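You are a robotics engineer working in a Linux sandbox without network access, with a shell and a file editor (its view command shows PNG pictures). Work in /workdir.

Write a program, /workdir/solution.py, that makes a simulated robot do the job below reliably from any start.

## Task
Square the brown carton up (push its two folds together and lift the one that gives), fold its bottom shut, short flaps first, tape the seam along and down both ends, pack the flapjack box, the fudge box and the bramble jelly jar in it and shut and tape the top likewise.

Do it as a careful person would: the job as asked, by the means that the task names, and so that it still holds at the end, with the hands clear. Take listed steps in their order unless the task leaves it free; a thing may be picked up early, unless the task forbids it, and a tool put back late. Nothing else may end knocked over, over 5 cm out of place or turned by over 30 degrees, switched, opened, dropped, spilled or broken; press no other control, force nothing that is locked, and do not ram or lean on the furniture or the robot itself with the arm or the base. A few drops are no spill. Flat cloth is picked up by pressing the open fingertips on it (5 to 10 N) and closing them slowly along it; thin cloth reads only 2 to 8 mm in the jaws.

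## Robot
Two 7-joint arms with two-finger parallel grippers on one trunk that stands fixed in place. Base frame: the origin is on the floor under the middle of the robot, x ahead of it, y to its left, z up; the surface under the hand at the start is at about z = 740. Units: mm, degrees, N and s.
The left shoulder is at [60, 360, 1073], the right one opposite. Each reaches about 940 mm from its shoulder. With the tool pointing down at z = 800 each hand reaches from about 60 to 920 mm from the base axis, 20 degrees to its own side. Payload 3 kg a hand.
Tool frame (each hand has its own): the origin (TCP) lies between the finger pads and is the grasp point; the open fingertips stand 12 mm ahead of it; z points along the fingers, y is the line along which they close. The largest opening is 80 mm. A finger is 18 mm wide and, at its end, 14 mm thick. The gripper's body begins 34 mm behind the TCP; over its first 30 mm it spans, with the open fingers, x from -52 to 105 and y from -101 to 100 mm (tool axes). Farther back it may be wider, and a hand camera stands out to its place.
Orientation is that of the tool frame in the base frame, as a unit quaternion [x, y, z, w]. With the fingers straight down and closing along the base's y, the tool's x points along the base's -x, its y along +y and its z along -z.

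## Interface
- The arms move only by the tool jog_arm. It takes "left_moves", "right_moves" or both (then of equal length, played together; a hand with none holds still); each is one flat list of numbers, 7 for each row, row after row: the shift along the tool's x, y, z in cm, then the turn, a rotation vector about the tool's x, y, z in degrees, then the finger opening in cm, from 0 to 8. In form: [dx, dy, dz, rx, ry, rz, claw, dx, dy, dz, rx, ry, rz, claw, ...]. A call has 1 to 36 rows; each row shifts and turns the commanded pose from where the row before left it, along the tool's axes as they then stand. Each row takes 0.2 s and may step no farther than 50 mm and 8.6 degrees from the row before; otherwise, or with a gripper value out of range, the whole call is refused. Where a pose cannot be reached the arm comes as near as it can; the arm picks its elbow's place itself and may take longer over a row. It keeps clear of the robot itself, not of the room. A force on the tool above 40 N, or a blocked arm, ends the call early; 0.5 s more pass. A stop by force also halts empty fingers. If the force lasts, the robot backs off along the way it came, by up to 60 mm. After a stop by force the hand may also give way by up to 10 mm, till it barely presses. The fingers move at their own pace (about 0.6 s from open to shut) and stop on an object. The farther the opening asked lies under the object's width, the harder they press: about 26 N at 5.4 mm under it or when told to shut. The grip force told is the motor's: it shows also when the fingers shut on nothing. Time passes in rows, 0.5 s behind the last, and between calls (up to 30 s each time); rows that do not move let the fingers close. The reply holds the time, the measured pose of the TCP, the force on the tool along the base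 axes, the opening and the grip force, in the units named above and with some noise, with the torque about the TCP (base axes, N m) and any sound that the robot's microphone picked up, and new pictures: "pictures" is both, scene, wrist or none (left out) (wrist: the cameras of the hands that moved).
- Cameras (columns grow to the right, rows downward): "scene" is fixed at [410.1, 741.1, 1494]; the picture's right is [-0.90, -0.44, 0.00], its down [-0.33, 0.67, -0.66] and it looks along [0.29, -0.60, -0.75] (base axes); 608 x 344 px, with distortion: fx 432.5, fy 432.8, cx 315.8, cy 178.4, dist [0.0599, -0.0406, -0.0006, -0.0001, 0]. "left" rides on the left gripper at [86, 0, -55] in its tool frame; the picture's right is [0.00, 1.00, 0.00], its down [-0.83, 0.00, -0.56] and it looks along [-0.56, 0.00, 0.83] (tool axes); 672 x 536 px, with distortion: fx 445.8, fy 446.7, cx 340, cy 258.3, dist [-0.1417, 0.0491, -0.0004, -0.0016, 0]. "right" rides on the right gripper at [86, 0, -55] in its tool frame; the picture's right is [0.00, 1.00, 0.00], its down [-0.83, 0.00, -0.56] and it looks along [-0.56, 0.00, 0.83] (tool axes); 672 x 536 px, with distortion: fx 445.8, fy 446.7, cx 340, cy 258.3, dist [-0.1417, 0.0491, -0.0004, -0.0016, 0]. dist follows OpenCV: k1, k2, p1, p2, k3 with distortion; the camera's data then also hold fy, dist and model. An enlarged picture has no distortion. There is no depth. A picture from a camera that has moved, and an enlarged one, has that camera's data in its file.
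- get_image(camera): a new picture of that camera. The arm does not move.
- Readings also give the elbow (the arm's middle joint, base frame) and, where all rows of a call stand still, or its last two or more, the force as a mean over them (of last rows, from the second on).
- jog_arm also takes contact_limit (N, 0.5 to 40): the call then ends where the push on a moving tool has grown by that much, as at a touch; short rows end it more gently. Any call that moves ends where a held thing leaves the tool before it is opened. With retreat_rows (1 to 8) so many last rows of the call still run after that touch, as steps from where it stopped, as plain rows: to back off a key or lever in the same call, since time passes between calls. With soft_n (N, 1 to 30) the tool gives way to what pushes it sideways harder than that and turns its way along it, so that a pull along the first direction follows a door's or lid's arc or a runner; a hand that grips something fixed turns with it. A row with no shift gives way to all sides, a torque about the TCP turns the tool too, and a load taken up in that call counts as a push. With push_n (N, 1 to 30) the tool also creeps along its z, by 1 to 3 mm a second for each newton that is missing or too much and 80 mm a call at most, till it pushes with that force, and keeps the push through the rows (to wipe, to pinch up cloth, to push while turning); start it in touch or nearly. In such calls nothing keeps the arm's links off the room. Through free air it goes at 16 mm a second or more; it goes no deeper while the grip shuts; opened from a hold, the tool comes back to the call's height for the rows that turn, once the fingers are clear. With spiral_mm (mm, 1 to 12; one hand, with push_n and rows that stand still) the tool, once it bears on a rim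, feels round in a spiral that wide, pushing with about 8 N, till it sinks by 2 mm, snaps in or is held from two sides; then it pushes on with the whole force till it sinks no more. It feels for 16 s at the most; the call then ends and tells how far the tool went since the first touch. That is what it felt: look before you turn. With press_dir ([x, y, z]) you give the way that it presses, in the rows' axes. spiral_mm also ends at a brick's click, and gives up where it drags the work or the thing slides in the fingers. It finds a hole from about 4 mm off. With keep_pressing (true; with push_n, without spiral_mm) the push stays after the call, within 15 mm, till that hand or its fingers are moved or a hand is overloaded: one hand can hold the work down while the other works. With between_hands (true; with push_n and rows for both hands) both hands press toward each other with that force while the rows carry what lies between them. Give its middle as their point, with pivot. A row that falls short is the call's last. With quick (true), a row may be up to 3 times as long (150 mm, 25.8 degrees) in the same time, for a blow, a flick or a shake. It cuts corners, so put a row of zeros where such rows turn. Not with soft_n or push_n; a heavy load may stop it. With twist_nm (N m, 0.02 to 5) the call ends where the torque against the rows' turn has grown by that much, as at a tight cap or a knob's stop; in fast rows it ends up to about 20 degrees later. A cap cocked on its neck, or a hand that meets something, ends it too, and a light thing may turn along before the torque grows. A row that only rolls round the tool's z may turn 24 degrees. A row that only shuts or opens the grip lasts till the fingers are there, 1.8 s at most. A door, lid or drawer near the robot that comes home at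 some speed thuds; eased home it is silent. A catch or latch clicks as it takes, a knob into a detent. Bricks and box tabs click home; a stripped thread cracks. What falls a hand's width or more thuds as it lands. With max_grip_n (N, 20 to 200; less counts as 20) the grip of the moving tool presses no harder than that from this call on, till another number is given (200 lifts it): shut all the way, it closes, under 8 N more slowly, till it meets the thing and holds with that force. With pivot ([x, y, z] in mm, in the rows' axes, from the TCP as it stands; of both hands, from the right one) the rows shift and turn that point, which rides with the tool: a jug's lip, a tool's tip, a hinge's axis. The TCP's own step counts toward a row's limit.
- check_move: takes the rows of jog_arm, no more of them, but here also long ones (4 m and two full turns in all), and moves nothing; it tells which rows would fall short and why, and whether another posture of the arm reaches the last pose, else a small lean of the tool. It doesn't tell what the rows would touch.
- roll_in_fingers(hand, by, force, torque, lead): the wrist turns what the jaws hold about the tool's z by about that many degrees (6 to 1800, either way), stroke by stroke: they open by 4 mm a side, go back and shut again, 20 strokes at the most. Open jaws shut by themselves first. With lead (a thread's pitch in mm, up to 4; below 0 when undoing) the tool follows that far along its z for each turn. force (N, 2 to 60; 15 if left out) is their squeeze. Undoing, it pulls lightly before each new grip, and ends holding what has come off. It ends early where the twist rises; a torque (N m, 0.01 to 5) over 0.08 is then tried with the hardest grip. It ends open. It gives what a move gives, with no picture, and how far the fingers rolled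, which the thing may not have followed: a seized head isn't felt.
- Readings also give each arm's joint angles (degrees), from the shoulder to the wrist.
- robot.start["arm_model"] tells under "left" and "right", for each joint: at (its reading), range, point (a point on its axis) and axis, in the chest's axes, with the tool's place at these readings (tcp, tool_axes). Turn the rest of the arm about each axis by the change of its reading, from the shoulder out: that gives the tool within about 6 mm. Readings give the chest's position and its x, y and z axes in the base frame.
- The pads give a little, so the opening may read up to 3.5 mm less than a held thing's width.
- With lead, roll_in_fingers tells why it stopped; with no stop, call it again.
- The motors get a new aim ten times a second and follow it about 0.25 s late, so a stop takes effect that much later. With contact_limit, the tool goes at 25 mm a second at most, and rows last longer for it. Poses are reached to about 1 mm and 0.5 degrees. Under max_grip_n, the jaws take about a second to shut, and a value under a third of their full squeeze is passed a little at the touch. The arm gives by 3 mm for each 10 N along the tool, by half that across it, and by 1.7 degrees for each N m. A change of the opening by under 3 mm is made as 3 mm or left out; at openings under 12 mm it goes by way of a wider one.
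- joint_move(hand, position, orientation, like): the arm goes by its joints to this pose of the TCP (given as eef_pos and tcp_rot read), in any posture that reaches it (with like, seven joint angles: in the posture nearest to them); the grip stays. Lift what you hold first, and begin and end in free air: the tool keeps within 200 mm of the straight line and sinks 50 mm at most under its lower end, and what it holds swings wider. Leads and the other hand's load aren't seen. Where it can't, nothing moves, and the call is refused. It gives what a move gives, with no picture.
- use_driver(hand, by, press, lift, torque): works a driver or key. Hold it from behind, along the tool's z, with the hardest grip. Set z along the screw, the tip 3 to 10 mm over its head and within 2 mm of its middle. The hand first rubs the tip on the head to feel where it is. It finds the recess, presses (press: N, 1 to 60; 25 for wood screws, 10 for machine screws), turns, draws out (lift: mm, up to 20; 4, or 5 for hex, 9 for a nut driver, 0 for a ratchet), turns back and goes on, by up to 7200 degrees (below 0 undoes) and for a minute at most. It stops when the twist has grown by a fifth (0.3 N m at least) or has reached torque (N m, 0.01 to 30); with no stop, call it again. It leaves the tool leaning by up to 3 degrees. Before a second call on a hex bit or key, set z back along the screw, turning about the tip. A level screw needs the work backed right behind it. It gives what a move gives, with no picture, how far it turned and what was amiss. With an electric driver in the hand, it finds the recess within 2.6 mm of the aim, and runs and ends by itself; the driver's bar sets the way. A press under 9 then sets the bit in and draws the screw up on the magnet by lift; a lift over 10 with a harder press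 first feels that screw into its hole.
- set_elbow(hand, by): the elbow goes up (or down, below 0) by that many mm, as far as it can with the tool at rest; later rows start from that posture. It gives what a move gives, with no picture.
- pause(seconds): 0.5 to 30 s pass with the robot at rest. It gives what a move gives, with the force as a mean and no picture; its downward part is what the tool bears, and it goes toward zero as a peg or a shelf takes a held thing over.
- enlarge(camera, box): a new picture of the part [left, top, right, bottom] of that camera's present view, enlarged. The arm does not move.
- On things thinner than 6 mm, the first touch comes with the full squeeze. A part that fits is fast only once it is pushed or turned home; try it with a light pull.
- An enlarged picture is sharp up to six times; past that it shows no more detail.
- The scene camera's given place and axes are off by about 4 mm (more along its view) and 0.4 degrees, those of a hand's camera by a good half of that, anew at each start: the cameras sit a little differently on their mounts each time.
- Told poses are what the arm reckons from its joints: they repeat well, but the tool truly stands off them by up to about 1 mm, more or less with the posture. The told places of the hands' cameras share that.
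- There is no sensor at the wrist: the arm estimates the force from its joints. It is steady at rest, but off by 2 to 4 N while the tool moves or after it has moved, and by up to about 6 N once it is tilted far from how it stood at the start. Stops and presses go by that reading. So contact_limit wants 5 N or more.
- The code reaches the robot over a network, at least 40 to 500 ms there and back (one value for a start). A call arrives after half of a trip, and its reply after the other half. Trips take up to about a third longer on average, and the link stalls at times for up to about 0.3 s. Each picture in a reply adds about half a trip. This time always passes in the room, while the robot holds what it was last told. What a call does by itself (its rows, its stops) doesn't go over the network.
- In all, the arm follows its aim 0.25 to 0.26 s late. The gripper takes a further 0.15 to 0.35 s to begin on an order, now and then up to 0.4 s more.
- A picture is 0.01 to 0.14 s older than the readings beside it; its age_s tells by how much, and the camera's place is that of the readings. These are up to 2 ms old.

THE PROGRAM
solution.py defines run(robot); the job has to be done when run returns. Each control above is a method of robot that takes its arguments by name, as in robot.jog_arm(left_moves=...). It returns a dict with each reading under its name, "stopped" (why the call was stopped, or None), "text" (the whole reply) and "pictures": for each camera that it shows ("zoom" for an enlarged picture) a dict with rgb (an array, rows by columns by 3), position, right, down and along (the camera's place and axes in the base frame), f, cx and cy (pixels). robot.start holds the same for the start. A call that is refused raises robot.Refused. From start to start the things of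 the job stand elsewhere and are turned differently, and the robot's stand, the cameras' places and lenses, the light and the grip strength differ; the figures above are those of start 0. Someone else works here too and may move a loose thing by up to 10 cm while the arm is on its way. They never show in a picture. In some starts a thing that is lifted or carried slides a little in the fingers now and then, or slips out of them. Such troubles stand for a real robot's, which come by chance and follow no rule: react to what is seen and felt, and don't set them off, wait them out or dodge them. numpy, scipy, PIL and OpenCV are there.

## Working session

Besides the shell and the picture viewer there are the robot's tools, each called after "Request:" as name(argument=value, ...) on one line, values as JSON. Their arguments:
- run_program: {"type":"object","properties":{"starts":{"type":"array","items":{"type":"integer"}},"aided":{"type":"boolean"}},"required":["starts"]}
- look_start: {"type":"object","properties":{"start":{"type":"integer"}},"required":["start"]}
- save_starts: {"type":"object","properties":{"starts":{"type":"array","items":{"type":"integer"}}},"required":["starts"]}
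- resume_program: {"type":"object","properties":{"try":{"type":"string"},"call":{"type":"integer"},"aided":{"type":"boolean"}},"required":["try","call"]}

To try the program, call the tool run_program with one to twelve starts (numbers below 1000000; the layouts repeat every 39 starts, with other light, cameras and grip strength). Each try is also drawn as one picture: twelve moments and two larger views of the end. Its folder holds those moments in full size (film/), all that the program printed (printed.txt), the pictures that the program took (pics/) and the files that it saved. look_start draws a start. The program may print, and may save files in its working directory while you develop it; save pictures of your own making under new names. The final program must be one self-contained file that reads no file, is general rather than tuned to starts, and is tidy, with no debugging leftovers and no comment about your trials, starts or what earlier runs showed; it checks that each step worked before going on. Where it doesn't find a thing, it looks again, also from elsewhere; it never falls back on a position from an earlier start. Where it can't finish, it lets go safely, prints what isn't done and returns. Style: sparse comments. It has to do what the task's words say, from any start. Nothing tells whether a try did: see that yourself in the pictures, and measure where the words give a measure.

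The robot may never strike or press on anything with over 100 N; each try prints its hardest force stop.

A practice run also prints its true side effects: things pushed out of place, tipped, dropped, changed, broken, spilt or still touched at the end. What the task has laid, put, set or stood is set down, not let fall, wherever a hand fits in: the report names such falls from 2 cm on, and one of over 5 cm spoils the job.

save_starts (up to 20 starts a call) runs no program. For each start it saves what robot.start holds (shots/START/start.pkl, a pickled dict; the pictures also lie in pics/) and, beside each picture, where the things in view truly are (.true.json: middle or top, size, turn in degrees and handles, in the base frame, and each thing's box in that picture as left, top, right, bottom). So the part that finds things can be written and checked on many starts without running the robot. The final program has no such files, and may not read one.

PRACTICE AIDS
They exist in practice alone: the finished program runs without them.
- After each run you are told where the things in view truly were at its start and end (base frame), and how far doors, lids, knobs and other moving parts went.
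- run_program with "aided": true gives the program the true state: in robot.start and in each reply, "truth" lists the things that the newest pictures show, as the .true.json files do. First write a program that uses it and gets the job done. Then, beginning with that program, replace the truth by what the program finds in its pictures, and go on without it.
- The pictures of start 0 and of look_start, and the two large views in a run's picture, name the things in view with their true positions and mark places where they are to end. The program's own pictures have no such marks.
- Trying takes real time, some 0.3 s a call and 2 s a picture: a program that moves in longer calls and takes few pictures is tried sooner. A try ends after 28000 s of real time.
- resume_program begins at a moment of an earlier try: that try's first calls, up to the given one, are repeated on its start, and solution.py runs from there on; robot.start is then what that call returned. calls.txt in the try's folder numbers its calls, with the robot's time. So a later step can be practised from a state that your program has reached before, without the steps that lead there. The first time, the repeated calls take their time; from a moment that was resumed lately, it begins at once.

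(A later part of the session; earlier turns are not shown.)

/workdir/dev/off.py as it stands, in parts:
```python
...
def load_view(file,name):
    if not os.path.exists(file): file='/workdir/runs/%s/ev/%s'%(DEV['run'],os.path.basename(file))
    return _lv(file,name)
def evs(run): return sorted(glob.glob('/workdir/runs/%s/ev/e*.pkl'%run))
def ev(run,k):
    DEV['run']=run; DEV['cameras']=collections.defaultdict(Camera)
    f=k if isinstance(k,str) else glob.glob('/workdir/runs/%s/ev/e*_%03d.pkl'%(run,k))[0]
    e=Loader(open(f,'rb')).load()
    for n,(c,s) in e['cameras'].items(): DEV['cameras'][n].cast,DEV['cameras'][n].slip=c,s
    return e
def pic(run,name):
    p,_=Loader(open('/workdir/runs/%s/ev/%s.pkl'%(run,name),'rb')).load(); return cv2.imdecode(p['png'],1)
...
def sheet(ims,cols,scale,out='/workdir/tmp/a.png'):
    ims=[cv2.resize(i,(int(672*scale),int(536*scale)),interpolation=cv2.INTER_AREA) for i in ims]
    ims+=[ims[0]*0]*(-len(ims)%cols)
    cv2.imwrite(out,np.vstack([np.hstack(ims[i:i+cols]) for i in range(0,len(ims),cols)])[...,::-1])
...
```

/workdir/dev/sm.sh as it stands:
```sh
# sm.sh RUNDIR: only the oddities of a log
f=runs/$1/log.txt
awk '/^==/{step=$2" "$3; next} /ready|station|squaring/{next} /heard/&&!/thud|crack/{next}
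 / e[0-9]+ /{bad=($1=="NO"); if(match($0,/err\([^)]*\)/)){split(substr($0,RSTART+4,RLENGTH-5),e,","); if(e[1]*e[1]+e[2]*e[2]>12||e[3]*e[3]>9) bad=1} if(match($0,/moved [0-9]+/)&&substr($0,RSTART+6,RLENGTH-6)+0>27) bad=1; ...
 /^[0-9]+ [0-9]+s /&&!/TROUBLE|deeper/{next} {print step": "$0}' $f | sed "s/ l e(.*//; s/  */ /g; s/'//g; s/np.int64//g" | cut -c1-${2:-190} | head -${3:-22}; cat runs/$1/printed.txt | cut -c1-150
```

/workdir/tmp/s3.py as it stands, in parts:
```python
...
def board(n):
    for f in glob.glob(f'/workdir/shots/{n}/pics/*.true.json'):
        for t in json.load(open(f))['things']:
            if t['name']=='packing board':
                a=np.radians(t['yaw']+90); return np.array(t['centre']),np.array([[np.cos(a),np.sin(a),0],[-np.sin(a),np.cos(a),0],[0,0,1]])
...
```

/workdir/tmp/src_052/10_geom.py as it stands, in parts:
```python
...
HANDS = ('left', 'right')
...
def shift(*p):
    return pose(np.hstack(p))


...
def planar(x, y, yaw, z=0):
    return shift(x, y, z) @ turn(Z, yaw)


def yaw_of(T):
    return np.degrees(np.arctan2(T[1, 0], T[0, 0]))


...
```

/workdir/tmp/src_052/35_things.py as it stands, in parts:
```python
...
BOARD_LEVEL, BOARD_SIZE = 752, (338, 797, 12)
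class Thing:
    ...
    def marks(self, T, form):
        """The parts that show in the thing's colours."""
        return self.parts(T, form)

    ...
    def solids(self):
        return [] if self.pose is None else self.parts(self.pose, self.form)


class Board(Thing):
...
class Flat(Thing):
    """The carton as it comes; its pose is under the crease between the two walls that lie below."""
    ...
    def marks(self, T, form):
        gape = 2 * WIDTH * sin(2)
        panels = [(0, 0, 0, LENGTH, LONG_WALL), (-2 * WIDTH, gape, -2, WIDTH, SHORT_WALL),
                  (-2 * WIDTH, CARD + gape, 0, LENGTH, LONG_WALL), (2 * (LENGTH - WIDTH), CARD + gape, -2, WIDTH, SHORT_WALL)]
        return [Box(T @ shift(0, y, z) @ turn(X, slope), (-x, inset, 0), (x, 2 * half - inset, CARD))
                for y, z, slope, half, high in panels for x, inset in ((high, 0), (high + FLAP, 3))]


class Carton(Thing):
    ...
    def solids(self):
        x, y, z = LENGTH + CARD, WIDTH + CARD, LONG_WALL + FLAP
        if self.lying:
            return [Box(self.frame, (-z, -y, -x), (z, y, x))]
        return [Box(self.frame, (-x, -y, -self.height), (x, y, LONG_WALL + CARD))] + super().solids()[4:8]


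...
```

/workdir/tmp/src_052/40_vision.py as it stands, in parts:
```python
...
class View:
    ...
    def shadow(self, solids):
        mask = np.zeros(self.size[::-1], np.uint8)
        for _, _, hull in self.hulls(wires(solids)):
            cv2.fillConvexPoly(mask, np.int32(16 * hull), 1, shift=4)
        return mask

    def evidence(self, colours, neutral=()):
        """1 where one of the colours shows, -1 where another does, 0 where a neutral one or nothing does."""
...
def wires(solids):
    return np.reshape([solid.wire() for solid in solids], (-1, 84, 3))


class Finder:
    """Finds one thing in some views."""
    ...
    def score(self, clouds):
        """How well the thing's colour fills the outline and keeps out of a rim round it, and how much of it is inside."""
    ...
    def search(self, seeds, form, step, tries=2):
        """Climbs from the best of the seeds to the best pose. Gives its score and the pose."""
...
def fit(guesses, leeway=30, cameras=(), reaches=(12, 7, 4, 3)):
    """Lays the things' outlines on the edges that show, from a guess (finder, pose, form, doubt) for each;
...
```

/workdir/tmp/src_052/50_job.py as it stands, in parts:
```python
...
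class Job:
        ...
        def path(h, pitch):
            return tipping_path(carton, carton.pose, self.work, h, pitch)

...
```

Request:
run_program(starts=[60,53,77,62,46,57,42,51,44,73], aided=true)

```text
start 60: the program ran to its end; ended at 141 s after 48 calls; force stops 3, the hardest at 40 N; side effects: none; picture: runs/052_start60/film.png
truly, at the start (base frame, mm): brown carton middle [618.0, -349.0, 754.0], turned -135.0 degrees; flapjack box middle [808.0, -90.0, 767.0], turned 134.0 degrees; brown carton inside top [587.0, -317.0, 835.0], turned -135.0 degrees; fudge box middle [670.0, -126.0, 770.0], turned -71.0 degrees; bramble jelly jar middle [782.0, -305.0, 783.0], turned 130.0 degrees; brown carton back bottom flap middle [440.0, -397.0, 763.0], turned to 0.0 degrees (shut 90.0, open 0.0); brown carton back wall middle [504.0, -462.0, 763.0], turned to 178.0 degrees (shut 90.0, open 0.0); packing board middle [547.0, -419.0, 746.0], turned -135.0 degrees; brown carton back top flap middle [569.0, -527.0, 763.0], turned to 0.0 degrees (shut 90.0, open 0.0); brown carton front bottom flap middle [554.0, -284.0, 754.0], turned to 0.0 degrees (shut 90.0, open 0.0); blue tape gun middle [334.0, -635.0, 781.0], turned -40.0 degrees; brown carton left bottom flap middle [581.0, -262.0, 760.0], turned to 0.0 degrees (shut 90.0, open 0.0); brown carton left wall middle [643.0, -324.0, 760.0], turned to 2.0 degrees (shut 90.0, open 0.0); brown carton front top flap middle [682.0, -414.0, 754.0], turned to 0.0 degrees (shut 90.0, open 0.0); brown carton left top flap middle [704.0, -387.0, 760.0], turned to 0.0 degrees (shut 90.0, open 0.0)
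truly, at the end (base frame, mm): brown carton middle [618.0, -349.0, 754.0], turned -135.0 degrees; flapjack box middle [808.0, -90.0, 767.0], turned 134.0 degrees; brown carton inside top [587.0, -317.0, 835.0], turned -135.0 degrees; fudge box middle [670.0, -126.0, 770.0], turned -71.0 degrees; bramble jelly jar middle [782.0, -305.0, 783.0], turned 130.0 degrees; blue tape gun middle [334.0, -635.0, 781.0], turned -40.0 degrees; brown carton right wall middle [479.0, -486.0, 757.0], turned to 2.0 degrees (shut 90.0, open 0.0); brown carton right top flap middle [541.0, -548.0, 757.0], turned to -0.0 degrees (shut 90.0, open 0.0); brown carton back wall middle [504.0, -462.0, 763.0], turned to 178.0 degrees (shut 90.0, open 0.0); brown carton right bottom flap middle [418.0, -424.0, 757.0], turned to -0.0 degrees (shut 90.0, open 0.0); brown carton back top flap middle [569.0, -527.0, 763.0], turned to 0.0 degrees (shut 90.0, open 0.0); brown carton back bottom flap middle [440.0, -397.0, 763.0], turned to 0.0 degrees (shut 90.0, open 0.0); packing board middle [547.0, -419.0, 746.0], turned -135.0 degrees
truly, parts that move: brown carton back bottom flap turns from 90 (shut) to 0 (open) degrees: 0 at the start, 0 to 0 on the way, 0 at the end; brown carton back wall turns from 90 (shut) to 0 (open) degrees: 178 at the start, 178 to 178 on the way, 178 at the end; brown carton back top flap turns from 90 (shut) to 0 (open) degrees: 0 at the start, 0 to 0 on the way, 0 at the end; brown carton front bottom flap turns from 90 (shut) to 0 (open) degrees: 0 at the start, 0 to 0 on the way, 0 at the end; brown carton left bottom flap turns from 90 (shut) to 0 (open) degrees: 0 at the start, 0 to 0 on the way, 0 at the end; brown carton left wall turns from 90 (shut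) to 0 (open) degrees: 2 at the start, 2 to 2 on the way, 2 at the end; brown carton front top flap turns from 90 (shut) to 0 (open) degrees: 0 at the start, 0 to 0 on the way, 0 at the end; brown carton left top flap turns from 90 (shut) to 0 (open) degrees: 0 at the start, 0 to 0 on the way, 0 at the end
Stopped: a move was stopped in row 4 (right hand): the force on the tool passed its limit at 40 N (the readings are from after the stop). Not done: square the carton up, fold the bottom shut, tape the bottom, turn the carton over, pack the flapjack box, pack the fudge box, pack the bramble jelly jar, fold the top shut, tape the top.

start 53: the program ran to its end; ended at 396 s after 182 calls; force stops 0; side effects: none; picture: runs/052_start53/film.png
truly, at the start (base frame, mm): brown carton middle [589.0, -364.0, 754.0], turned -135.0 degrees; flapjack box middle [785.0, -196.0, 772.0], turned 51.0 degrees; brown carton inside top [557.0, -333.0, 835.0], turned -135.0 degrees; fudge box middle [628.0, -119.0, 770.0], turned 63.0 degrees; bramble jelly jar middle [850.0, -305.0, 783.0], turned 168.0 degrees; brown carton back wall middle [475.0, -477.0, 763.0], turned to 178.0 degrees (shut 90.0, open 0.0); brown carton right wall middle [450.0, -502.0, 757.0], turned to 2.0 degrees (shut 90.0, open 0.0); brown carton right bottom flap middle [389.0, -440.0, 757.0], turned to -0.0 degrees (shut 90.0, open 0.0); brown carton back bottom flap middle [411.0, -412.0, 763.0], turned to 0.0 degrees (shut 90.0, open 0.0); brown carton right top flap middle [512.0, -564.0, 757.0], turned to -0.0 degrees (shut 90.0, open 0.0); brown carton back top flap middle [540.0, -542.0, 763.0], turned to 0.0 degrees (shut 90.0, open 0.0); blue tape gun middle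 [305.0, -651.0, 781.0], turned -40.0 degrees; packing board middle [518.0, -435.0, 746.0], turned -135.0 degrees; brown carton left bottom flap middle [552.0, -277.0, 760.0], turned to 0.0 degrees (shut 90.0, open 0.0); brown carton front bottom flap middle [524.0, -299.0, 754.0], turned to 0.0 degrees (shut 90.0, open 0.0); brown carton left wall middle [614.0, -340.0, 760.0], turned to 2.0 degrees (shut 90.0, open 0.0)
truly, at the end (base frame, mm): brown carton middle [541.0, -183.0, 883.0], turned 175.0 degrees; flapjack box middle [785.0, -196.0, 772.0], turned 51.0 degrees; fudge box middle [680.0, -89.0, 770.0], turned 90.0 degrees; bramble jelly jar middle [850.0, -305.0, 783.0], turned 168.0 degrees; blue tape gun middle [310.0, -646.0, 781.0], turned -40.0 degrees
truly, parts that move: brown carton back wall turns from 90 (shut) to 0 (open) degrees: 178 at the start, 47.1 to 178 on the way, 91.1 at the end; brown carton right wall turns from 90 (shut) to 0 (open) degrees: 2 at the start, 2 to 132.9 on the way, 88.9 at the end; brown carton right bottom flap turns from 90 (shut) to 0 (open) degrees: -0 at the start, -0 to 111.1 on the way, 87.8 at the end; brown carton back bottom flap turns from 90 (shut) to 0 (open) degrees: 0 at the start, -106.1 to 90.8 on the way, 46.6 at the end; brown carton right top flap turns from 90 (shut) to 0 (open) degrees: -0 at the start, -0 to 0.4 on the way, 0.4 at the end; brown carton back top flap turns from 90 (shut) to 0 (open) degrees: 0 at the start, 0 to 1.9 on the way, 0.4 at the end; brown carton left bottom flap turns from 90 (shut) to 0 (open) degrees: 0 at the start, 0 to 111.1 on the way, 87.7 at the end; brown carton front bottom flap turns from 90 (shut) to 0 (open) degrees: 0 at the start, -105.5 to 90.3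 on the way, 43.7 at the end
solution.py:908: RuntimeWarning: overflow encountered in scalar negative
  return vec(found.count, -strange)
Stopped: the arms have no way to their next move. Not done: tape the bottom, turn the carton over, pack the flapjack box, pack the fudge box, pack the bramble jelly jar, fold the top shut, tape the top.

start 77: the program ran to its end; ended at 526 s after 237 calls; force stops 0; side effects: none; picture: runs/052_start77/film.png
truly, at the start (base frame, mm): brown carton middle [611.0, -340.0, 754.0], turned -135.0 degrees; flapjack box middle [840.0, -182.0, 772.0], turned -73.0 degrees; brown carton inside top [579.0, -308.0, 835.0], turned -135.0 degrees; fudge box middle [650.0, -142.0, 770.0], turned 151.0 degrees; bramble jelly jar middle [789.0, -316.0, 783.0], turned 132.0 degrees; brown carton back wall middle [497.0, -453.0, 763.0], turned to 178.0 degrees (shut 90.0, open 0.0); brown carton left bottom flap middle [574.0, -253.0, 760.0], turned to 0.0 degrees (shut 90.0, open 0.0); brown carton back top flap middle [561.0, -518.0, 763.0], turned to 0.0 degrees (shut 90.0, open 0.0); brown carton front bottom flap middle [546.0, -275.0, 754.0], turned to 0.0 degrees (shut 90.0, open 0.0); brown carton back bottom flap middle [433.0, -388.0, 763.0], turned to 0.0 degrees (shut 90.0, open 0.0); packing board middle [540.0, -410.0, 746.0], turned -135.0 degrees; blue tape gun middle [327.0, -626.0, 781.0], turned -40.0 degrees; brown carton left wall middle [636.0, -315.0, 760.0], turned to 2.0 degrees (shut 90.0, open 0.0); brown carton front top flap middle [675.0, -405.0, 754.0], turned to 0.0 degrees (shut 90.0, open 0.0); brown carton left top flap middle [697.0, -378.0, 760.0], turned to 0.0 degrees (shut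 90.0, open 0.0)
truly, at the end (base frame, mm): brown carton middle [540.0, -180.0, 883.0], turned 177.0 degrees; flapjack box middle [840.0, -182.0, 772.0], turned -73.0 degrees; brown carton inside top [536.0, -262.0, 928.0], turned 177.0 degrees; fudge box middle [703.0, -66.0, 770.0], turned 180.0 degrees; bramble jelly jar middle [789.0, -315.0, 783.0], turned 132.0 degrees; blue tape gun middle [331.0, -625.0, 781.0], turned -40.0 degrees; brown carton back wall middle [529.0, -344.0, 883.0], turned to 90.9 degrees (shut 90.0, open 0.0); brown carton back bottom flap middle [531.0, -303.0, 934.0], turned to 90.0 degrees (shut 90.0, open 0.0); brown carton right bottom flap middle [458.0, -259.0, 930.0], turned to 90.0 degrees (shut 90.0, open 0.0); brown carton right wall middle [418.0, -256.0, 883.0], turned to 89.1 degrees (shut 90.0, open 0.0); brown carton back top flap middle [530.0, -343.0, 792.0], turned to 1.1 degrees (shut 90.0, open 0.0); packing board middle [539.0, -410.0, 746.0], turned -135.0 degrees; brown carton left bottom flap middle [611.0, -265.0, 930.0], turned to 90.0 degrees (shut 90.0, open 0.0); brown carton front bottom flap middle [538.0, -221.0, 934.0], turned to 90.3 degrees (shut 90.0, open 0.0)
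truly, parts that move: brown carton back wall turns from 90 (shut) to 0 (open) degrees: 178 at the start, 47 to 178 on the way, 90.9 at the end; brown carton left bottom flap turns from 90 (shut) to 0 (open) degrees: 0 at the start, 0 to 112.9 on the way, 90 at the end; brown carton back top flap turns from 90 (shut) to 0 (open) degrees: 0 at the start, -0.1 to 2.5 on the way, 1.1 at the end; brown carton front bottom flap turns from 90 (shut) to 0 (open) degrees: 0 at the start, -105.9 to 90.3 on the way, 90.3 at the end; brown carton back bottom flap turns from 90 (shut) to 0 (open) degrees: 0 at the start, -105.9 to 90.7 on the way, 90 at the end; brown carton left wall turns from 90 (shut) to 0 (open) degrees: 2 at the start, 2 to 133 on the way, 89.1 at the end; brown carton front top flap turns from 90 (shut) to 0 (open) degrees: 0 at the start, -0.1 to 3.1 on the way, 1 at the end; brown carton left top flap turns from 90 (shut) to 0 (open) degrees: 0 at the start, 0 to 0 on the way, 0 at the end
solution.py:908: RuntimeWarning: overflow encountered in scalar negative
  return vec(found.count, -strange)
Stopped: a hand did not reach its place. Not done: tape the bottom, turn the carton over, pack the flapjack box, pack the fudge box, pack the bramble jelly jar, fold the top shut, tape the top.

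start 62: the program ran to its end; ended at 559 s after 245 calls; force stops 0; side effects: none; picture: runs/052_start62/film.png
truly, at the start (base frame, mm): brown carton middle [607.0, -358.0, 754.0], turned -135.0 degrees; flapjack box middle [759.0, -199.0, 772.0], turned -140.0 degrees; brown carton inside top [575.0, -326.0, 835.0], turned -135.0 degrees; fudge box middle [648.0, -107.0, 770.0], turned -80.0 degrees; bramble jelly jar middle [817.0, -248.0, 783.0], turned 115.0 degrees; brown carton right wall middle [469.0, -496.0, 757.0], turned to 2.0 degrees (shut 90.0, open 0.0); brown carton back wall middle [494.0, -471.0, 763.0], turned to 178.0 degrees (shut 90.0, open 0.0); brown carton right bottom flap middle [407.0, -434.0, 757.0], turned to -0.0 degrees (shut 90.0, open 0.0); blue tape gun middle [324.0, -645.0, 781.0], turned -40.0 degrees; brown carton back bottom flap middle [429.0, -406.0, 763.0], turned to 0.0 degrees (shut 90.0, open 0.0); brown carton right top flap middle [531.0, -558.0, 757.0], turned to -0.0 degrees (shut 90.0, open 0.0); brown carton back top flap middle [558.0, -535.0, 763.0], turned to 0.0 degrees (shut 90.0, open 0.0); packing board middle [536.0, -429.0, 746.0], turned -135.0 degrees; brown carton left bottom flap middle [570.0, -271.0, 760.0], turned to 0.0 degrees (shut 90.0, open 0.0); brown carton front bottom flap middle [542.0, -293.0, 754.0], turned to 0.0 degrees (shut 90.0, open 0.0); brown carton front top flap middle [671.0, -422.0, 754.0], turned to 0.0 degrees (shut 90.0, open 0.0)
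truly, at the end (base frame, mm): brown carton middle [546.0, -183.0, 883.0], turned 179.0 degrees; flapjack box middle [759.0, -199.0, 772.0], turned -140.0 degrees; brown carton inside top [545.0, -264.0, 928.0], turned 179.0 degrees; fudge box middle [699.0, -82.0, 770.0], turned 0.0 degrees; bramble jelly jar middle [817.0, -248.0, 783.0], turned 115.0 degrees; blue tape gun middle [337.0, -647.0, 781.0], turned -39.0 degrees
truly, parts that move: brown carton right wall turns from 90 (shut) to 0 (open) degrees: 2 at the start, 2 to 133 on the way, 87.6 at the end; brown carton back wall turns from 90 (shut) to 0 (open) degrees: 178 at the start, 47 to 178 on the way, 92.4 at the end; brown carton right bottom flap turns from 90 (shut) to 0 (open) degrees: -0 at the start, -0 to 111.3 on the way, 89.9 at the end; brown carton back bottom flap turns from 90 (shut) to 0 (open) degrees: 0 at the start, -106.4 to 90.9 on the way, 90.2 at the end; brown carton right top flap turns from 90 (shut) to 0 (open) degrees: -0 at the start, -0 to 0.5 on the way, 0.4 at the end; brown carton back top flap turns from 90 (shut) to 0 (open) degrees: 0 at the start, -1.5 to 2.5 on the way, -0 at the end; brown carton left bottom flap turns from 90 (shut) to 0 (open) degrees: 0 at the start, 0 to 112.8 on the way, 90 at the end; brown carton front bottom flap turns from 90 (shut) to 0 (open) degrees: 0 at the start, -105.1 to 90.3 on the way, 90.3 at the end
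solution.py:908: RuntimeWarning: overflow encountered in scalar negative
  return vec(found.count, -strange)
Stopped: a hand did not reach its place. Not done: tape the bottom, turn the carton over, pack the flapjack box, pack the fudge box, pack the bramble jelly jar, fold the top shut, tape the top.

start 46: the program ran to its end; ended at 798 s after 317 calls; force stops 0; side effects: none; picture: runs/052_start46/film.png
truly, at the start (base frame, mm): brown carton middle [528.0, 66.0, 754.0], turned -85.0 degrees; flapjack box middle [540.0, 322.0, 772.0], turned -89.0 degrees; brown carton inside top [483.0, 62.0, 835.0], turned -85.0 degrees; fudge box middle [432.0, 341.0, 770.0], turned 152.0 degrees; bramble jelly jar middle [653.0, 454.0, 765.0], turned 2.0 degrees; brown carton back bottom flap middle [451.0, -101.0, 763.0], turned to 0.0 degrees (shut 90.0, open 0.0); mandarin middle [339.0, 779.0, 878.0], turned 160.0 degrees; brown carton back wall middle [542.0, -93.0, 763.0], turned to 178.0 degrees (shut 90.0, open 0.0); apple middle [348.0, 754.0, 827.0], turned -160.0 degrees; brown carton front bottom flap middle [437.0, 58.0, 754.0], turned to 0.0 degrees (shut 90.0, open 0.0); brown carton left bottom flap middle [437.0, 93.0, 760.0], turned to 0.0 degrees (shut 90.0, open 0.0); orange middle [280.0, 728.0, 832.0], turned -86.0 degrees; apple middle [274.0, 774.0, 891.0], turned -2.0 degrees; brown carton left wall middle [524.0, 101.0, 760.0], turned to 2.0 degrees (shut 90.0, open 0.0); packing board middle [570.0, -7.0, 746.0], turned -90.0 degrees; plum middle [311.0, 824.0, 880.0], turned -126.0 degrees
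truly, at the end (base frame, mm): brown carton middle [524.0, 77.0, 804.0], turned -13.0 degrees; blue tape gun middle [575.0, -307.0, 781.0], turned 5.0 degrees; brown carton back top flap middle [498.0, -43.0, 855.0], turned to 90.1 degrees (shut 90.0, open 0.0); brown carton back wall middle [489.0, -83.0, 804.0], turned to 90.7 degrees (shut 90.0, open 0.0); brown carton right top flap middle [581.0, -20.0, 851.0], turned to 89.9 degrees (shut 90.0, open 0.0); brown carton left top flap middle [432.0, 14.0, 851.0], turned to 89.9 degrees (shut 90.0, open 0.0); mandarin middle [339.0, 779.0, 878.0], turned 160.0 degrees; orange middle [280.0, 728.0, 832.0], turned -86.0 degrees; apple middle [348.0, 754.0, 827.0], turned -160.0 degrees; brown carton front top flap middle [515.0, 37.0, 855.0], turned to 90.2 degrees (shut 90.0, open 0.0); apple middle [274.0, 774.0, 891.0], turned -2.0 degrees; brown carton right wall middle [621.0, -29.0, 804.0], turned to 89.3 degrees (shut 90.0, open 0.0)
truly, parts that move: brown carton back bottom flap turns from 90 (shut) to 0 (open) degrees: 0 at the start, -106.4 to 91 on the way, 90 at the end; brown carton back wall turns from 90 (shut) to 0 (open) degrees: 178 at the start, 47.1 to 178 on the way, 90.7 at the end; brown carton front bottom flap turns from 90 (shut) to 0 (open) degrees: 0 at the start, -106.7 to 90.3 on the way, 90 at the end; brown carton left bottom flap turns from 90 (shut) to 0 (open) degrees: 0 at the start, 0 to 111.5 on the way, 89.7 at the end; brown carton left wall turns from 90 (shut) to 0 (open) degrees: 2 at the start, 2 to 132.9 on the way, 89.3 at the end; brown carton left top flap turns from 90 (shut) to 0 (open) degrees: 0 at the start, 0 to 109.3 on the way, 89.9 at the end; brown carton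 front top flap turns from 90 (shut) to 0 (open) degrees: 0 at the start, -103.8 to 90.2 on the way, 90.2 at the end; brown carton back top flap turns from 90 (shut) to 0 (open) degrees: 0 at the start, -104 to 90.2 on the way, 90.1 at the end
solution.py:908: RuntimeWarning: overflow encountered in scalar negative
  return vec(found.count, -strange)

start 57: the program ran to its end; ended at 732 s after 321 calls; force stops 0; side effects: none; picture: runs/052_start57/film.png
truly, at the start (base frame, mm): brown carton middle [630.0, 114.0, 754.0], turned -90.0 degrees; flapjack box middle [616.0, 299.0, 772.0], turned -62.0 degrees; brown carton inside top [585.0, 114.0, 835.0], turned -90.0 degrees; fudge box middle [520.0, 430.0, 767.0], turned 146.0 degrees; bramble jelly jar middle [654.0, 473.0, 766.0], turned 3.0 degrees; brown carton back bottom flap middle [539.0, -46.0, 763.0], turned to 0.0 degrees (shut 90.0, open 0.0); brown carton right bottom flap middle [543.0, -81.0, 757.0], turned to -0.0 degrees (shut 90.0, open 0.0); fruit bowl middle [350.0, 789.0, 817.0], turned -180.0 degrees; apple middle [289.0, 790.0, 829.0], turned 50.0 degrees; brown carton front bottom flap middle [539.0, 114.0, 754.0], turned to 0.0 degrees (shut 90.0, open 0.0); brown carton back wall middle [631.0, -46.0, 763.0], turned to 178.0 degrees (shut 90.0, open 0.0); brown carton right wall middle [631.0, -81.0, 757.0], turned to 2.0 degrees (shut 90.0, open 0.0); brown carton left bottom flap middle [542.0, 149.0, 760.0], turned to 0.0 degrees (shut 90.0, open 0.0); packing board middle [630.0, 14.0, 746.0], turned -90.0 degrees; brown carton left wall middle [630.0, 149.0, 760.0], turned to 2.0 degrees (shut 90.0, open 0.0); brown carton back top flap middle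 [722.0, -45.0, 763.0], turned to 0.0 degrees (shut 90.0, open 0.0)
truly, at the end (base frame, mm): brown carton middle [593.0, 100.0, 804.0], turned -19.0 degrees; brown carton back top flap middle [557.0, -18.0, 855.0], turned to 90.1 degrees (shut 90.0, open 0.0); brown carton back wall middle [544.0, -56.0, 804.0], turned to 92.0 degrees (shut 90.0, open 0.0); brown carton left top flap middle [497.0, 48.0, 851.0], turned to 89.8 degrees (shut 90.0, open 0.0); blue tape gun middle [636.0, -289.0, 781.0], turned 5.0 degrees; brown carton right top flap middle [640.0, -4.0, 851.0], turned to 89.8 degrees (shut 90.0, open 0.0); mandarin middle [389.0, 779.0, 878.0], turned 160.0 degrees; orange middle [330.0, 728.0, 832.0], turned -86.0 degrees; apple middle [324.0, 774.0, 891.0], turned -2.0 degrees; brown carton front top flap middle [580.0, 62.0, 855.0], turned to 90.1 degrees (shut 90.0, open 0.0); brown carton left wall middle [458.0, 60.0, 804.0], turned to 88.0 degrees (shut 90.0, open 0.0); brown carton back bottom flap middle [557.0, -18.0, 754.0], turned to 90.0 degrees (shut 90.0, open 0.0); brown carton right wall middle [679.0, -17.0, 804.0], turned to 88.0 degrees (shut 90.0, open 0.0); plum middle [361.0, 824.0, 880.0], turned -126.0 degrees; fruit bowl middle [350.0, 789.0, 817.0], turned -180.0 degrees
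truly, parts that move: brown carton back bottom flap turns from 90 (shut) to 0 (open) degrees: 0 at the start, -106.2 to 90.7 on the way, 90 at the end; brown carton right bottom flap turns from 90 (shut) to 0 (open) degrees: -0 at the start, -0 to 114.8 on the way, 89.7 at the end; brown carton front bottom flap turns from 90 (shut) to 0 (open) degrees: 0 at the start, -106.3 to 90.3 on the way, 90 at the end; brown carton back wall turns from 90 (shut) to 0 (open) degrees: 178 at the start, 46.5 to 178 on the way, 92 at the end; brown carton right wall turns from 90 (shut) to 0 (open) degrees: 2 at the start, 2 to 133.5 on the way, 88 at the end; brown carton left bottom flap turns from 90 (shut) to 0 (open) degrees: 0 at the start, 0 to 110.3 on the way, 89.7 at the end; brown carton left wall turns from 90 (shut) to 0 (open) degrees: 2 at the start, 2 to 133.5 on the way, 88 at the end; brown carton back top flap turns from 90 (shut) to 0 (open) degrees: 0 at the start, -104.8 to 90.2 on the way, 90.1 at the end
solution.py:908: RuntimeWarning: overflow encountered in scalar negative
  return vec(found.count, -strange)

start 42: the program ran to its end; ended at 693 s after 313 calls; force stops 0; side effects: none; picture: runs/052_start42/film.png
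truly, at the start (base frame, mm): brown carton middle [735.0, 155.0, 754.0], turned -90.0 degrees; flapjack box middle [732.0, 375.0, 772.0], turned -95.0 degrees; brown carton inside top [691.0, 156.0, 835.0], turned -90.0 degrees; fudge box middle [614.0, 322.0, 770.0], turned 89.0 degrees; bramble jelly jar middle [819.0, 418.0, 783.0], turned -154.0 degrees; brown carton back bottom flap middle [643.0, -4.0, 763.0], turned to 0.0 degrees (shut 90.0, open 0.0); brown carton right bottom flap middle [646.0, -39.0, 757.0], turned to -0.0 degrees (shut 90.0, open 0.0); brown carton back wall middle [734.0, -4.0, 763.0], turned to 178.0 degrees (shut 90.0, open 0.0); brown carton front bottom flap middle [644.0, 156.0, 754.0], turned to 0.0 degrees (shut 90.0, open 0.0); brown carton left bottom flap middle [648.0, 191.0, 760.0], turned to 0.0 degrees (shut 90.0, open 0.0); packing board middle [734.0, 55.0, 746.0], turned -90.0 degrees; brown carton left wall middle [735.0, 191.0, 760.0], turned to 2.0 degrees (shut 90.0, open 0.0); brown carton back top flap middle [825.0, -5.0, 763.0], turned to 0.0 degrees (shut 90.0, open 0.0); blue tape gun middle [736.0, -247.0, 781.0], turned 5.0 degrees; brown carton front top flap middle [826.0, 155.0, 754.0], turned to 0.0 degrees (shut 90.0, open 0.0)
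truly, at the end (base frame, mm): brown carton middle [653.0, 173.0, 804.0], turned -21.0 degrees; brown carton back top flap middle [616.0, 56.0, 855.0], turned to 90.0 degrees (shut 90.0, open 0.0); brown carton back wall middle [601.0, 18.0, 804.0], turned to 92.4 degrees (shut 90.0, open 0.0); blue tape gun middle [739.0, -245.0, 781.0], turned 5.0 degrees
truly, parts that move: brown carton back bottom flap turns from 90 (shut) to 0 (open) degrees: 0 at the start, -105.2 to 90.5 on the way, 90 at the end; brown carton right bottom flap turns from 90 (shut) to 0 (open) degrees: -0 at the start, -0 to 111.7 on the way, 89.7 at the end; brown carton back wall turns from 90 (shut) to 0 (open) degrees: 178 at the start, 47.3 to 178 on the way, 92.4 at the end; brown carton front bottom flap turns from 90 (shut) to 0 (open) degrees: 0 at the start, -105.2 to 90.3 on the way, 90 at the end; brown carton left bottom flap turns from 90 (shut) to 0 (open) degrees: 0 at the start, 0 to 112.9 on the way, 89.7 at the end; brown carton left wall turns from 90 (shut) to 0 (open) degrees: 2 at the start, 2 to 132.7 on the way, 87.6 at the end; brown carton back top flap turns from 90 (shut) to 0 (open) degrees: 0 at the start, -103 to 90.1 on the way, 90 at the end; brown carton front top flap turns from 90 (shut) to 0 (open) degrees: 0 at the start, -104.1 to 90.1 on the way, 90.1 at the end
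solution.py:908: RuntimeWarning: overflow encountered in scalar negative
  return vec(found.count, -strange)

start 51: the program ran to its end; ended at 281 s after 117 calls; force stops 0; side effects: none; picture: runs/052_start51/film.png
truly, at the start (base frame, mm): brown carton middle [595.0, 105.0, 754.0], turned -87.0 degrees; flapjack box middle [697.0, 323.0, 772.0], turned -5.0 degrees; brown carton inside top [551.0, 103.0, 835.0], turned -87.0 degrees; fudge box middle [444.0, 435.0, 770.0], turned 167.0 degrees; bramble jelly jar middle [722.0, 424.0, 783.0], turned -78.0 degrees; brown carton back bottom flap middle [512.0, -59.0, 763.0], turned to 0.0 degrees (shut 90.0, open 0.0); brown carton back wall middle [603.0, -55.0, 763.0], turned to 178.0 degrees (shut 90.0, open 0.0); brown carton left bottom flap middle [506.0, 136.0, 760.0], turned to 0.0 degrees (shut 90.0, open 0.0); packing board middle [577.0, 43.0, 746.0], turned -90.0 degrees; brown carton front bottom flap middle [504.0, 100.0, 754.0], turned to 0.0 degrees (shut 90.0, open 0.0); brown carton left wall middle [594.0, 140.0, 760.0], turned to 2.0 degrees (shut 90.0, open 0.0); brown carton back top flap middle [694.0, -50.0, 763.0], turned to 0.0 degrees (shut 90.0, open 0.0); brown carton front top flap middle [687.0, 109.0, 754.0], turned to 0.0 degrees (shut 90.0, open 0.0); brown carton left top flap middle [681.0, 144.0, 760.0], turned to 0.0 degrees (shut 90.0, open 0.0); blue tape gun middle [580.0, -259.0, 781.0], turned 5.0 degrees
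truly, at the end (base frame, mm): brown carton middle [527.0, 136.0, 883.0], turned 168.0 degrees; flapjack box middle [697.0, 323.0, 772.0], turned -5.0 degrees; brown carton inside top [510.0, 56.0, 928.0], turned 168.0 degrees; bramble jelly jar middle [722.0, 424.0, 783.0], turned -78.0 degrees; brown carton back bottom flap middle [499.0, 4.0, 963.0], turned to 44.7 degrees (shut 90.0, open 0.0); brown carton back wall middle [493.0, -24.0, 883.0], turned to 90.1 degrees (shut 90.0, open 0.0); brown carton right bottom flap middle [436.0, 72.0, 933.0], turned to 86.7 degrees (shut 90.0, open 0.0); brown carton left bottom flap middle [585.0, 40.0, 933.0], turned to 86.6 degrees (shut 90.0, open 0.0); brown carton front bottom flap middle [521.0, 108.0, 963.0], turned to 44.3 degrees (shut 90.0, open 0.0); brown carton right wall middle [396.0, 80.0, 883.0], turned to 89.9 degrees (shut 90.0, open 0.0); brown carton back top flap middle [493.0, -24.0, 792.0], turned to 0.9 degrees (shut 90.0, open 0.0); blue tape gun middle [564.0, -293.0, 781.0], turned 17.0 degrees; mandarin middle [339.0, 779.0, 878.0], turned 160.0 degrees; brown carton right top flap middle [396.0, 80.0, 796.0], turned to 0.3 degrees (shut 90.0, open 0.0); apple middle [348.0, 754.0, 827.0], turned -160.0 degrees; orange middle [281.0, 728.0, 832.0], turned -86.0 degrees
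truly, parts that move: brown carton back bottom flap turns from 90 (shut) to 0 (open) degrees: 0 at the start, -106.4 to 91.2 on the way, 44.7 at the end; brown carton back wall turns from 90 (shut) to 0 (open) degrees: 178 at the start, 47.1 to 178 on the way, 90.1 at the end; brown carton left bottom flap turns from 90 (shut) to 0 (open) degrees: 0 at the start, 0 to 111.3 on the way, 86.6 at the end; brown carton front bottom flap turns from 90 (shut) to 0 (open) degrees: 0 at the start, -106.3 to 90.3 on the way, 44.3 at the end; brown carton left wall turns from 90 (shut) to 0 (open) degrees: 2 at the start, 2 to 132.9 on the way, 89.9 at the end; brown carton back top flap turns from 90 (shut) to 0 (open) degrees: 0 at the start, 0 to 1.6 on the way, 0.9 at the end; brown carton front top flap turns from 90 (shut) to 0 (open) degrees: 0 at the start, -0.2 to 1 on the way, 0.9 at the end; brown carton left top flap turns from 90 (shut) to 0 (open) degrees: 0 at the start, 0 to 0 on the way, 0 at the end
solution.py:908: RuntimeWarning: overflow encountered in scalar negative
  return vec(found.count, -strange)
Stopped: the arms have no way to their next move. Not done: tape the bottom, turn the carton over, pack the flapjack box, pack the fudge box, pack the bramble jelly jar, fold the top shut, tape the top.

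start 44: the program ran to its end; ended at 80 s after 33 calls; force stops 0; side effects: none; picture: runs/052_start44/film.png
truly, at the start (base frame, mm): brown carton middle [627.0, 121.0, 754.0], turned -91.0 degrees; flapjack box middle [698.0, 438.0, 767.0], turned -1.0 degrees; brown carton inside top [582.0, 121.0, 835.0], turned -91.0 degrees; fudge box middle [506.0, 412.0, 770.0], turned -166.0 degrees; bramble jelly jar middle [658.0, 291.0, 783.0], turned 118.0 degrees; brown carton back bottom flap middle [533.0, -38.0, 763.0], turned to 0.0 degrees (shut 90.0, open 0.0); brown carton back wall middle [624.0, -39.0, 763.0], turned to 178.0 degrees (shut 90.0, open 0.0); brown carton front bottom flap middle [535.0, 122.0, 754.0], turned to 0.0 degrees (shut 90.0, open 0.0); packing board middle [625.0, 21.0, 746.0], turned -91.0 degrees; brown carton left bottom flap middle [540.0, 157.0, 760.0], turned to 0.0 degrees (shut 90.0, open 0.0); mandarin middle [389.0, 778.0, 878.0], turned 160.0 degrees; orange middle [331.0, 728.0, 832.0], turned -86.0 degrees; blue tape gun middle [624.0, -282.0, 781.0], turned 4.0 degrees; brown carton back top flap middle [715.0, -41.0, 763.0], turned to 0.0 degrees (shut 90.0, open 0.0); apple middle [324.0, 774.0, 891.0], turned -2.0 degrees; apple middle [398.0, 754.0, 827.0], turned -160.0 degrees
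truly, at the end (base frame, mm): brown carton middle [627.0, 121.0, 754.0], turned -91.0 degrees; flapjack box middle [698.0, 438.0, 767.0], turned -1.0 degrees; brown carton inside top [582.0, 121.0, 835.0], turned -91.0 degrees; fudge box middle [506.0, 412.0, 770.0], turned -166.0 degrees; bramble jelly jar middle [658.0, 291.0, 783.0], turned 118.0 degrees
truly, parts that move: brown carton back bottom flap turns from 90 (shut) to 0 (open) degrees: 0 at the start, 0 to 0 on the way, 0 at the end; brown carton back wall turns from 90 (shut) to 0 (open) degrees: 178 at the start, 178 to 178 on the way, 178 at the end; brown carton front bottom flap turns from 90 (shut) to 0 (open) degrees: 0 at the start, 0 to 0 on the way, 0 at the end; brown carton left bottom flap turns from 90 (shut) to 0 (open) degrees: 0 at the start, 0 to 0 on the way, 0 at the end; brown carton back top flap turns from 90 (shut) to 0 (open) degrees: 0 at the start, 0 to 0 on the way, 0 at the end
Stopped: the flat carton is not to be seen. Not done: square the carton up, fold the bottom shut, tape the bottom, turn the carton over, pack the flapjack box, pack the fudge box, pack the bramble jelly jar, fold the top shut, tape the top.

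start 73: the program ran to its end; ended at 643 s after 298 calls; force stops 0; side effects: none; picture: runs/052_start73/film.png
truly, at the start (base frame, mm): brown carton middle [616.0, 109.0, 754.0], turned -80.0 degrees; flapjack box middle [634.0, 362.0, 772.0], turned -82.0 degrees; brown carton inside top [572.0, 101.0, 835.0], turned -80.0 degrees; fudge box middle [716.0, 450.0, 767.0], turned 112.0 degrees; bramble jelly jar middle [743.0, 327.0, 783.0], turned 89.0 degrees; brown carton back bottom flap middle [554.0, -64.0, 763.0], turned to 0.0 degrees (shut 90.0, open 0.0); brown carton front bottom flap middle [526.0, 93.0, 754.0], turned to 0.0 degrees (shut 90.0, open 0.0); brown carton left bottom flap middle [524.0, 129.0, 760.0], turned to 0.0 degrees (shut 90.0, open 0.0); brown carton back wall middle [644.0, -48.0, 763.0], turned to 178.0 degrees (shut 90.0, open 0.0); packing board middle [629.0, 34.0, 746.0], turned -89.0 degrees; brown carton left wall middle [610.0, 144.0, 760.0], turned to 2.0 degrees (shut 90.0, open 0.0); apple middle [398.0, 754.0, 827.0], turned -160.0 degrees
truly, at the end (base frame, mm): brown carton middle [593.0, 120.0, 804.0], turned -17.0 degrees; brown carton back top flap middle [557.0, 2.0, 855.0], turned to 89.9 degrees (shut 90.0, open 0.0); brown carton back wall middle [545.0, -37.0, 804.0], turned to 90.1 degrees (shut 90.0, open 0.0); brown carton left top flap middle [497.0, 64.0, 851.0], turned to 89.7 degrees (shut 90.0, open 0.0); blue tape gun middle [645.0, -263.0, 781.0], turned 6.0 degrees; brown carton right top flap middle [642.0, 19.0, 851.0], turned to 89.7 degrees (shut 90.0, open 0.0); brown carton front top flap middle [581.0, 81.0, 855.0], turned to 90.0 degrees (shut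 90.0, open 0.0); brown carton left wall middle [458.0, 76.0, 804.0], turned to 89.9 degrees (shut 90.0, open 0.0); brown carton back bottom flap middle [557.0, 2.0, 754.0], turned to 90.0 degrees (shut 90.0, open 0.0); brown carton right wall middle [681.0, 7.0, 804.0], turned to 89.9 degrees (shut 90.0, open 0.0)
truly, parts that move: brown carton back bottom flap turns from 90 (shut) to 0 (open) degrees: 0 at the start, -105.9 to 90.3 on the way, 90 at the end; brown carton front bottom flap turns from 90 (shut) to 0 (open) degrees: 0 at the start, -106.3 to 90.3 on the way, 90 at the end; brown carton left bottom flap turns from 90 (shut) to 0 (open) degrees: 0 at the start, 0 to 110.6 on the way, 89.7 at the end; brown carton back wall turns from 90 (shut) to 0 (open) degrees: 178 at the start, 47 to 178 on the way, 90.1 at the end; brown carton left wall turns from 90 (shut) to 0 (open) degrees: 2 at the start, 2 to 133 on the way, 89.9 at the end; brown carton left top flap turns from 90 (shut) to 0 (open) degrees: 0 at the start, 0 to 109.5 on the way, 89.7 at the end; brown carton front top flap turns from 90 (shut) to 0 (open) degrees: 0 at the start, -104.3 to 90 on the way, 90 at the end; brown carton back top flap turns from 90 (shut) to 0 (open) degrees: 0 at the start, -103.6 to 90 on the way, 89.9 at the end
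solution.py:908: RuntimeWarning: overflow encountered in scalar negative
  return vec(found.count, -strange)
```

```bash
cd /workdir; for n in 60 44 51 53; do echo "-- $n"; sh dev/sm.sh 052_start$n 200 12 | grep -v "Runtime\|vec(found"; done
```

```text
-- 60
2 make_room: room flapjack box 134 [left, right] True
2 make_room: ! 20 jog_arm stopped in row 4 (right hand): the force on the tool passed its limit at 40 N (the readings are from after the {}
2 make_room: 20 66s TROUBLE a move was stopped in row 4 (right hand): the force on the tool passed its limit at 40 N (the readings are from after the stop)
2 make_room: room flapjack box 134 [left, right] True
2 make_room: ! 32 jog_arm stopped in row 4 (right hand): the force on the tool passed its limit at 40 N (the readings are from after the {}
2 make_room: 32 98s TROUBLE a move was stopped in row 4 (right hand): the force on the tool passed its limit at 40 N (the readings are from after the stop)
2 make_room: room flapjack box 133 [left, right] True
2 make_room: ! 44 jog_arm stopped in row 4 (right hand): the force on the tool passed its limit at 40 N (the readings are from after the {}
2 make_room: 44 130s TROUBLE a move was stopped in row 4 (right hand): the force on the tool passed its limit at 40 N (the readings are from after the stop)
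2 make_room: end call 48 real 274 s cpu 71
Stopped: a move was stopped in row 4 (right hand): the force on the tool passed its limit at 40 N (the readings are from after the stop). Not done: sq
-- 44
0 survey: 9 24s TROUBLE the flat carton is not to be seen
0 survey: 20 54s TROUBLE the flat carton is not to be seen
0 survey: 31 74s TROUBLE the flat carton is not to be seen
0 survey: end call 33 real 181 s cpu 56
Stopped: the flat carton is not to be seen. Not done: square the carton up, fold the bottom shut, tape the bottom, turn the carton over, pack the flap
-- 51
0 survey: astray 12
0 survey: 12 e1 find flat carton [0.2 0.54 1095] err(2.0,-2.9,-0.6) 
3 square_up: astray 20
6 fold_short_flaps: astray 18
8 tape: ! 101 jog_arm stopped in row 11 (right hand): the held thing left the tool; the commanded pose is now the measured one {heard: thud}
8 tape: 101 257s TROUBLE a move was stopped in row 11 (right hand): the held thing left the tool
8 tape: 105 e24 find tape gun [0.7 0.78 90] err(1.3,0.9,-0.8) moved 46 (0,0)
8 tape: 107 267s TROUBLE the arms have no way to their next move
8 tape: 113 276s TROUBLE the arms have no way to their next move
8 tape: end call 117 real 616 s cpu 91
Stopped: the arms have no way to their next move. Not done: tape the bottom, turn the carton over, pack the flapjack box, pack the fudge box, pack the
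-- 53
2 make_room: room flapjack box 56 [left, right] False
2 make_room: room fudge box 24 [left, right] True
2 make_room: room bramble jelly jar 155 [right] False
3 square_up: astray 13
4 tip_over: astray 22
4 tip_over: astray 17
8 tape: 134 316s TROUBLE the arms have no way to their next move
8 tape: 153 347s TROUBLE the arms have no way to their next move
8 tape: 172 379s TROUBLE the arms have no way to their next move
8 tape: end call 182 real 847 s cpu 76
Stopped: the arms have no way to their next move. Not done: tape the bottom, turn the carton over, pack the flapjack box, pack the fudge box, pack the
```

```bash
cd /workdir; sed -n '/def find_board/,/def survey/p' src/50_job.py; ls runs/052_start44/ev | head -20; cat > tmp/c1.py <<'EOF'
exec(open('/workdir/dev/off.py').read())
fs=sorted(os.path.basename(f)[:-4] for f in glob.glob('/workdir/runs/052_start44/ev/v*.pkl'))[:6]
ims=[pic('052_start44',f) for f in fs]; print(fs); sheet(ims,3,.55)
EOF
python3 tmp/c1.py
```

```text
    def find_board(self):
        """The flat carton is found first; it tells the cameras' casts and where to seek the board."""
        bot, eyes, flat = self.bot, self.eyes, self.flat
        views, scene = [eyes.view(h, bot.robot.start) for h in HANDS], eyes.view('scene', bot.robot.start)
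        seeds = [planar(x, y, yaw, BOARD_LEVEL) for x in range(350, 900, 80) for y in range(-700, 700, 80) for yaw in range(-60, 61, 30)]
        for twist in (40, -80, 40, None):
            found = Finder(flat, views).find(seeds, self.board)
            if found:
                break
            if twist is None:
                raise Trouble('the flat carton is not to be seen')
            bot.move({h: [shift(0, 0, 30) @ bot.aim[h] @ turn(Z, twist)] for h in HANDS})
            views += [eyes.view(h) for h in HANDS]
        flat.pose = found.pose
        balance(views + [scene], flat)
        self.board.pose = Finder(self.board, views + [scene], flat.solids()).search(self.board.seeds(flat.pose, (100, 200)), (), 50)[1]
        return views

    def survey(self):
v000_left.pkl
v000_right.pkl
v000_scene.pkl
v002_left.pkl
v003_right.pkl
v005_left.pkl
v006_right.pkl
v008_left.pkl
v009_right.pkl
v011_left.pkl
v011_right.pkl
v011_scene.pkl
v013_left.pkl
v014_right.pkl
v016_left.pkl
v017_right.pkl
v019_left.pkl
v020_right.pkl
v022_left.pkl
v022_right.pkl
['v000_left', 'v000_right', 'v000_scene', 'v002_left', 'v003_right', 'v005_left']
```

View /workdir/tmp/a.png

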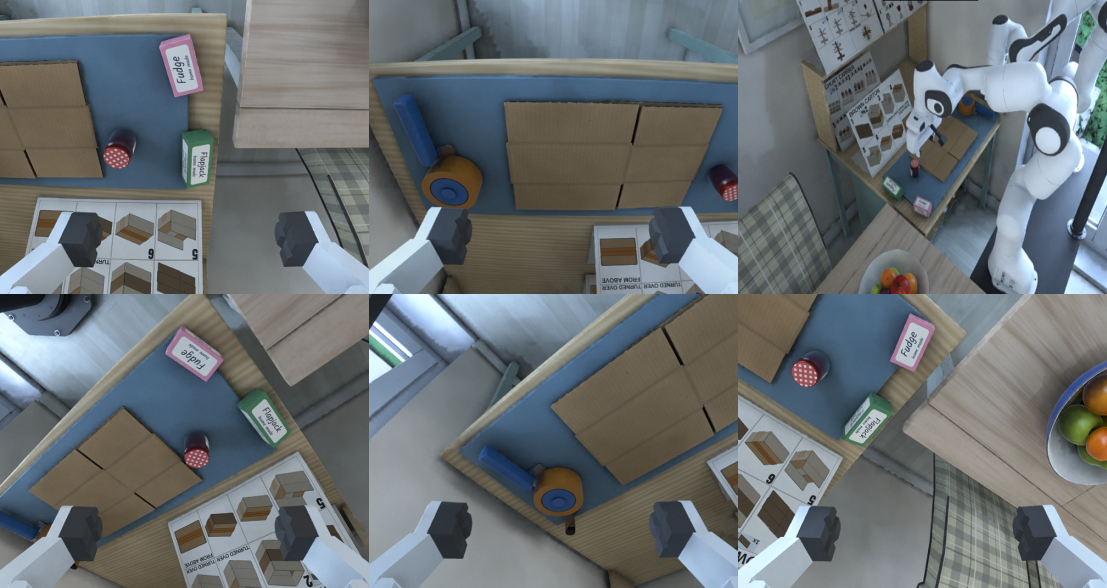

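```bash
cd /workdir; cat > tmp/c2.py <<'EOF'
exec(open('/workdir/dev/off.py').read())
DEV['run']='052_start44'
V=[load_view('/workdir/runs/052_start44/ev/v000_%s.pkl'%h,h) for h in HANDS]
flat=Flat(); board=Board(); flat.pose=planar(627,121,-1,752)@shift(0,-115,0); board.pose=planar(625,21,-1,752)
for v in V:
    m=v.shadow(flat.solids())*v.clear>0; b=(v.shadow(board.solids())*v.clear>0)&~m
    print(np.median(v.chroma[m],0).round(2).tolist(),np.median(v.chroma[b],0).round(2).tolist(),v.evidence(flat.colours,flat.neutral)[m].mean())
F=Finder(flat,V); seeds=[planar(x,y,yaw,BOARD_LEVEL) for x in range(350,900,80) for y in range(-700,700,80) for yaw in range(-60,61,30)]
s,T=F.search(seeds,(),50); print(s,T[:2,3],yaw_of(T),F.score(wires(flat.marks(flat.pose,()))))
print(fit([(F,T,(),())])[0][2:],fit([(F,flat.pose,(),())])[0][2:])
# casts over all runs
for d in sorted(glob.glob('/workdir/runs/05[02]_*')+glob.glob('/workdir/runs/049_*')):
    f=evs(os.path.basename(d))
    if f:
        e=ev(os.path.basename(d),f[0]); print(d[-7:],*[np.round(e['cameras'][k][0].astype(float),2).tolist() for k in('left','right')],end='; ')
EOF
python3 tmp/c2.py
```

```text
[0.10999999940395355, -0.20000000298023224] [-0.28999999165534973, 0.2199999988079071] -0.005275906
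[0.10000000149011612, -0.20000000298023224] [-0.30000001192092896, 0.23000000417232513] 0.007816728
0.0 [ 350. -700.] -59.99999999999999 (np.float32(-69.171585), np.float32(179.31314))
(np.float64(30.0), np.float64(0.0), np.int64(0)) (np.float64(0.2712668525316312), np.float64(0.7963875205254516), np.int64(485))
start39 [-0.05, 0.04] [-0.01, 0.03]; start41 [0.05, -0.03] [0.04, -0.05]; start42 [-0.0, 0.04] [0.04, 0.01]; start46 [-0.05, -0.01] [0.02, -0.05]; start48 [0.04, -0.04] [0.07, -0.08]; start53 [0.04, -0.02] [0.02, -0.02]; start55 [-0.07, 0.07] [0.0, 0.02]; start57 [0.1, -0.06] [0.03, -0.05]; start61 [-0.03, -0.01] [0.02, -0.06]; start67 [0.03, -0.08] [0.04, -0.07]; start70 [-0.02, 0.02] [0.01, -0.0]; start73 [-0.02, -0.03] [0.04, -0.08]; start39 [-0.05, 0.04] [-0.01, 0.03]; start46 [-0.05, -0.01] [0.02, -0.05]; start48 [0.04, -0.04] [0.07, -0.08]; start55 [-0.07, 0.07] [0.0, 0.02]; start57 [0.1, -0.06] [0.02, -0.05]; start60 [0.06, -0.09] [0.07, -0.11]; start67 [0.03, -0.08] [0.04, -0.07]; start70 [-0.02, 0.02] [0.01, 0.0]; start77 [0.04, -0.04] [0.05, -0.05]; start42 [-0.0, 0.04] [0.04, 0.01]; start46 [-0.05, -0.01] [0.02, -0.05]; start51 [0.07, -0.02] [0.03, 0.0]; start53 [0.04, -0.02] [0.02, -0.01]; start57 [0.1, -0.06] [0.02, -0.05]; start60 [0.06, -0.09] [0.07, -0.11]; start62 [0.03, -0.01] [0.02, 0.01]; start73 [-0.02, -0.03] [0.04, -0.08]; start77 [0.04, -0.04] [0.05, -0.05]; 
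```

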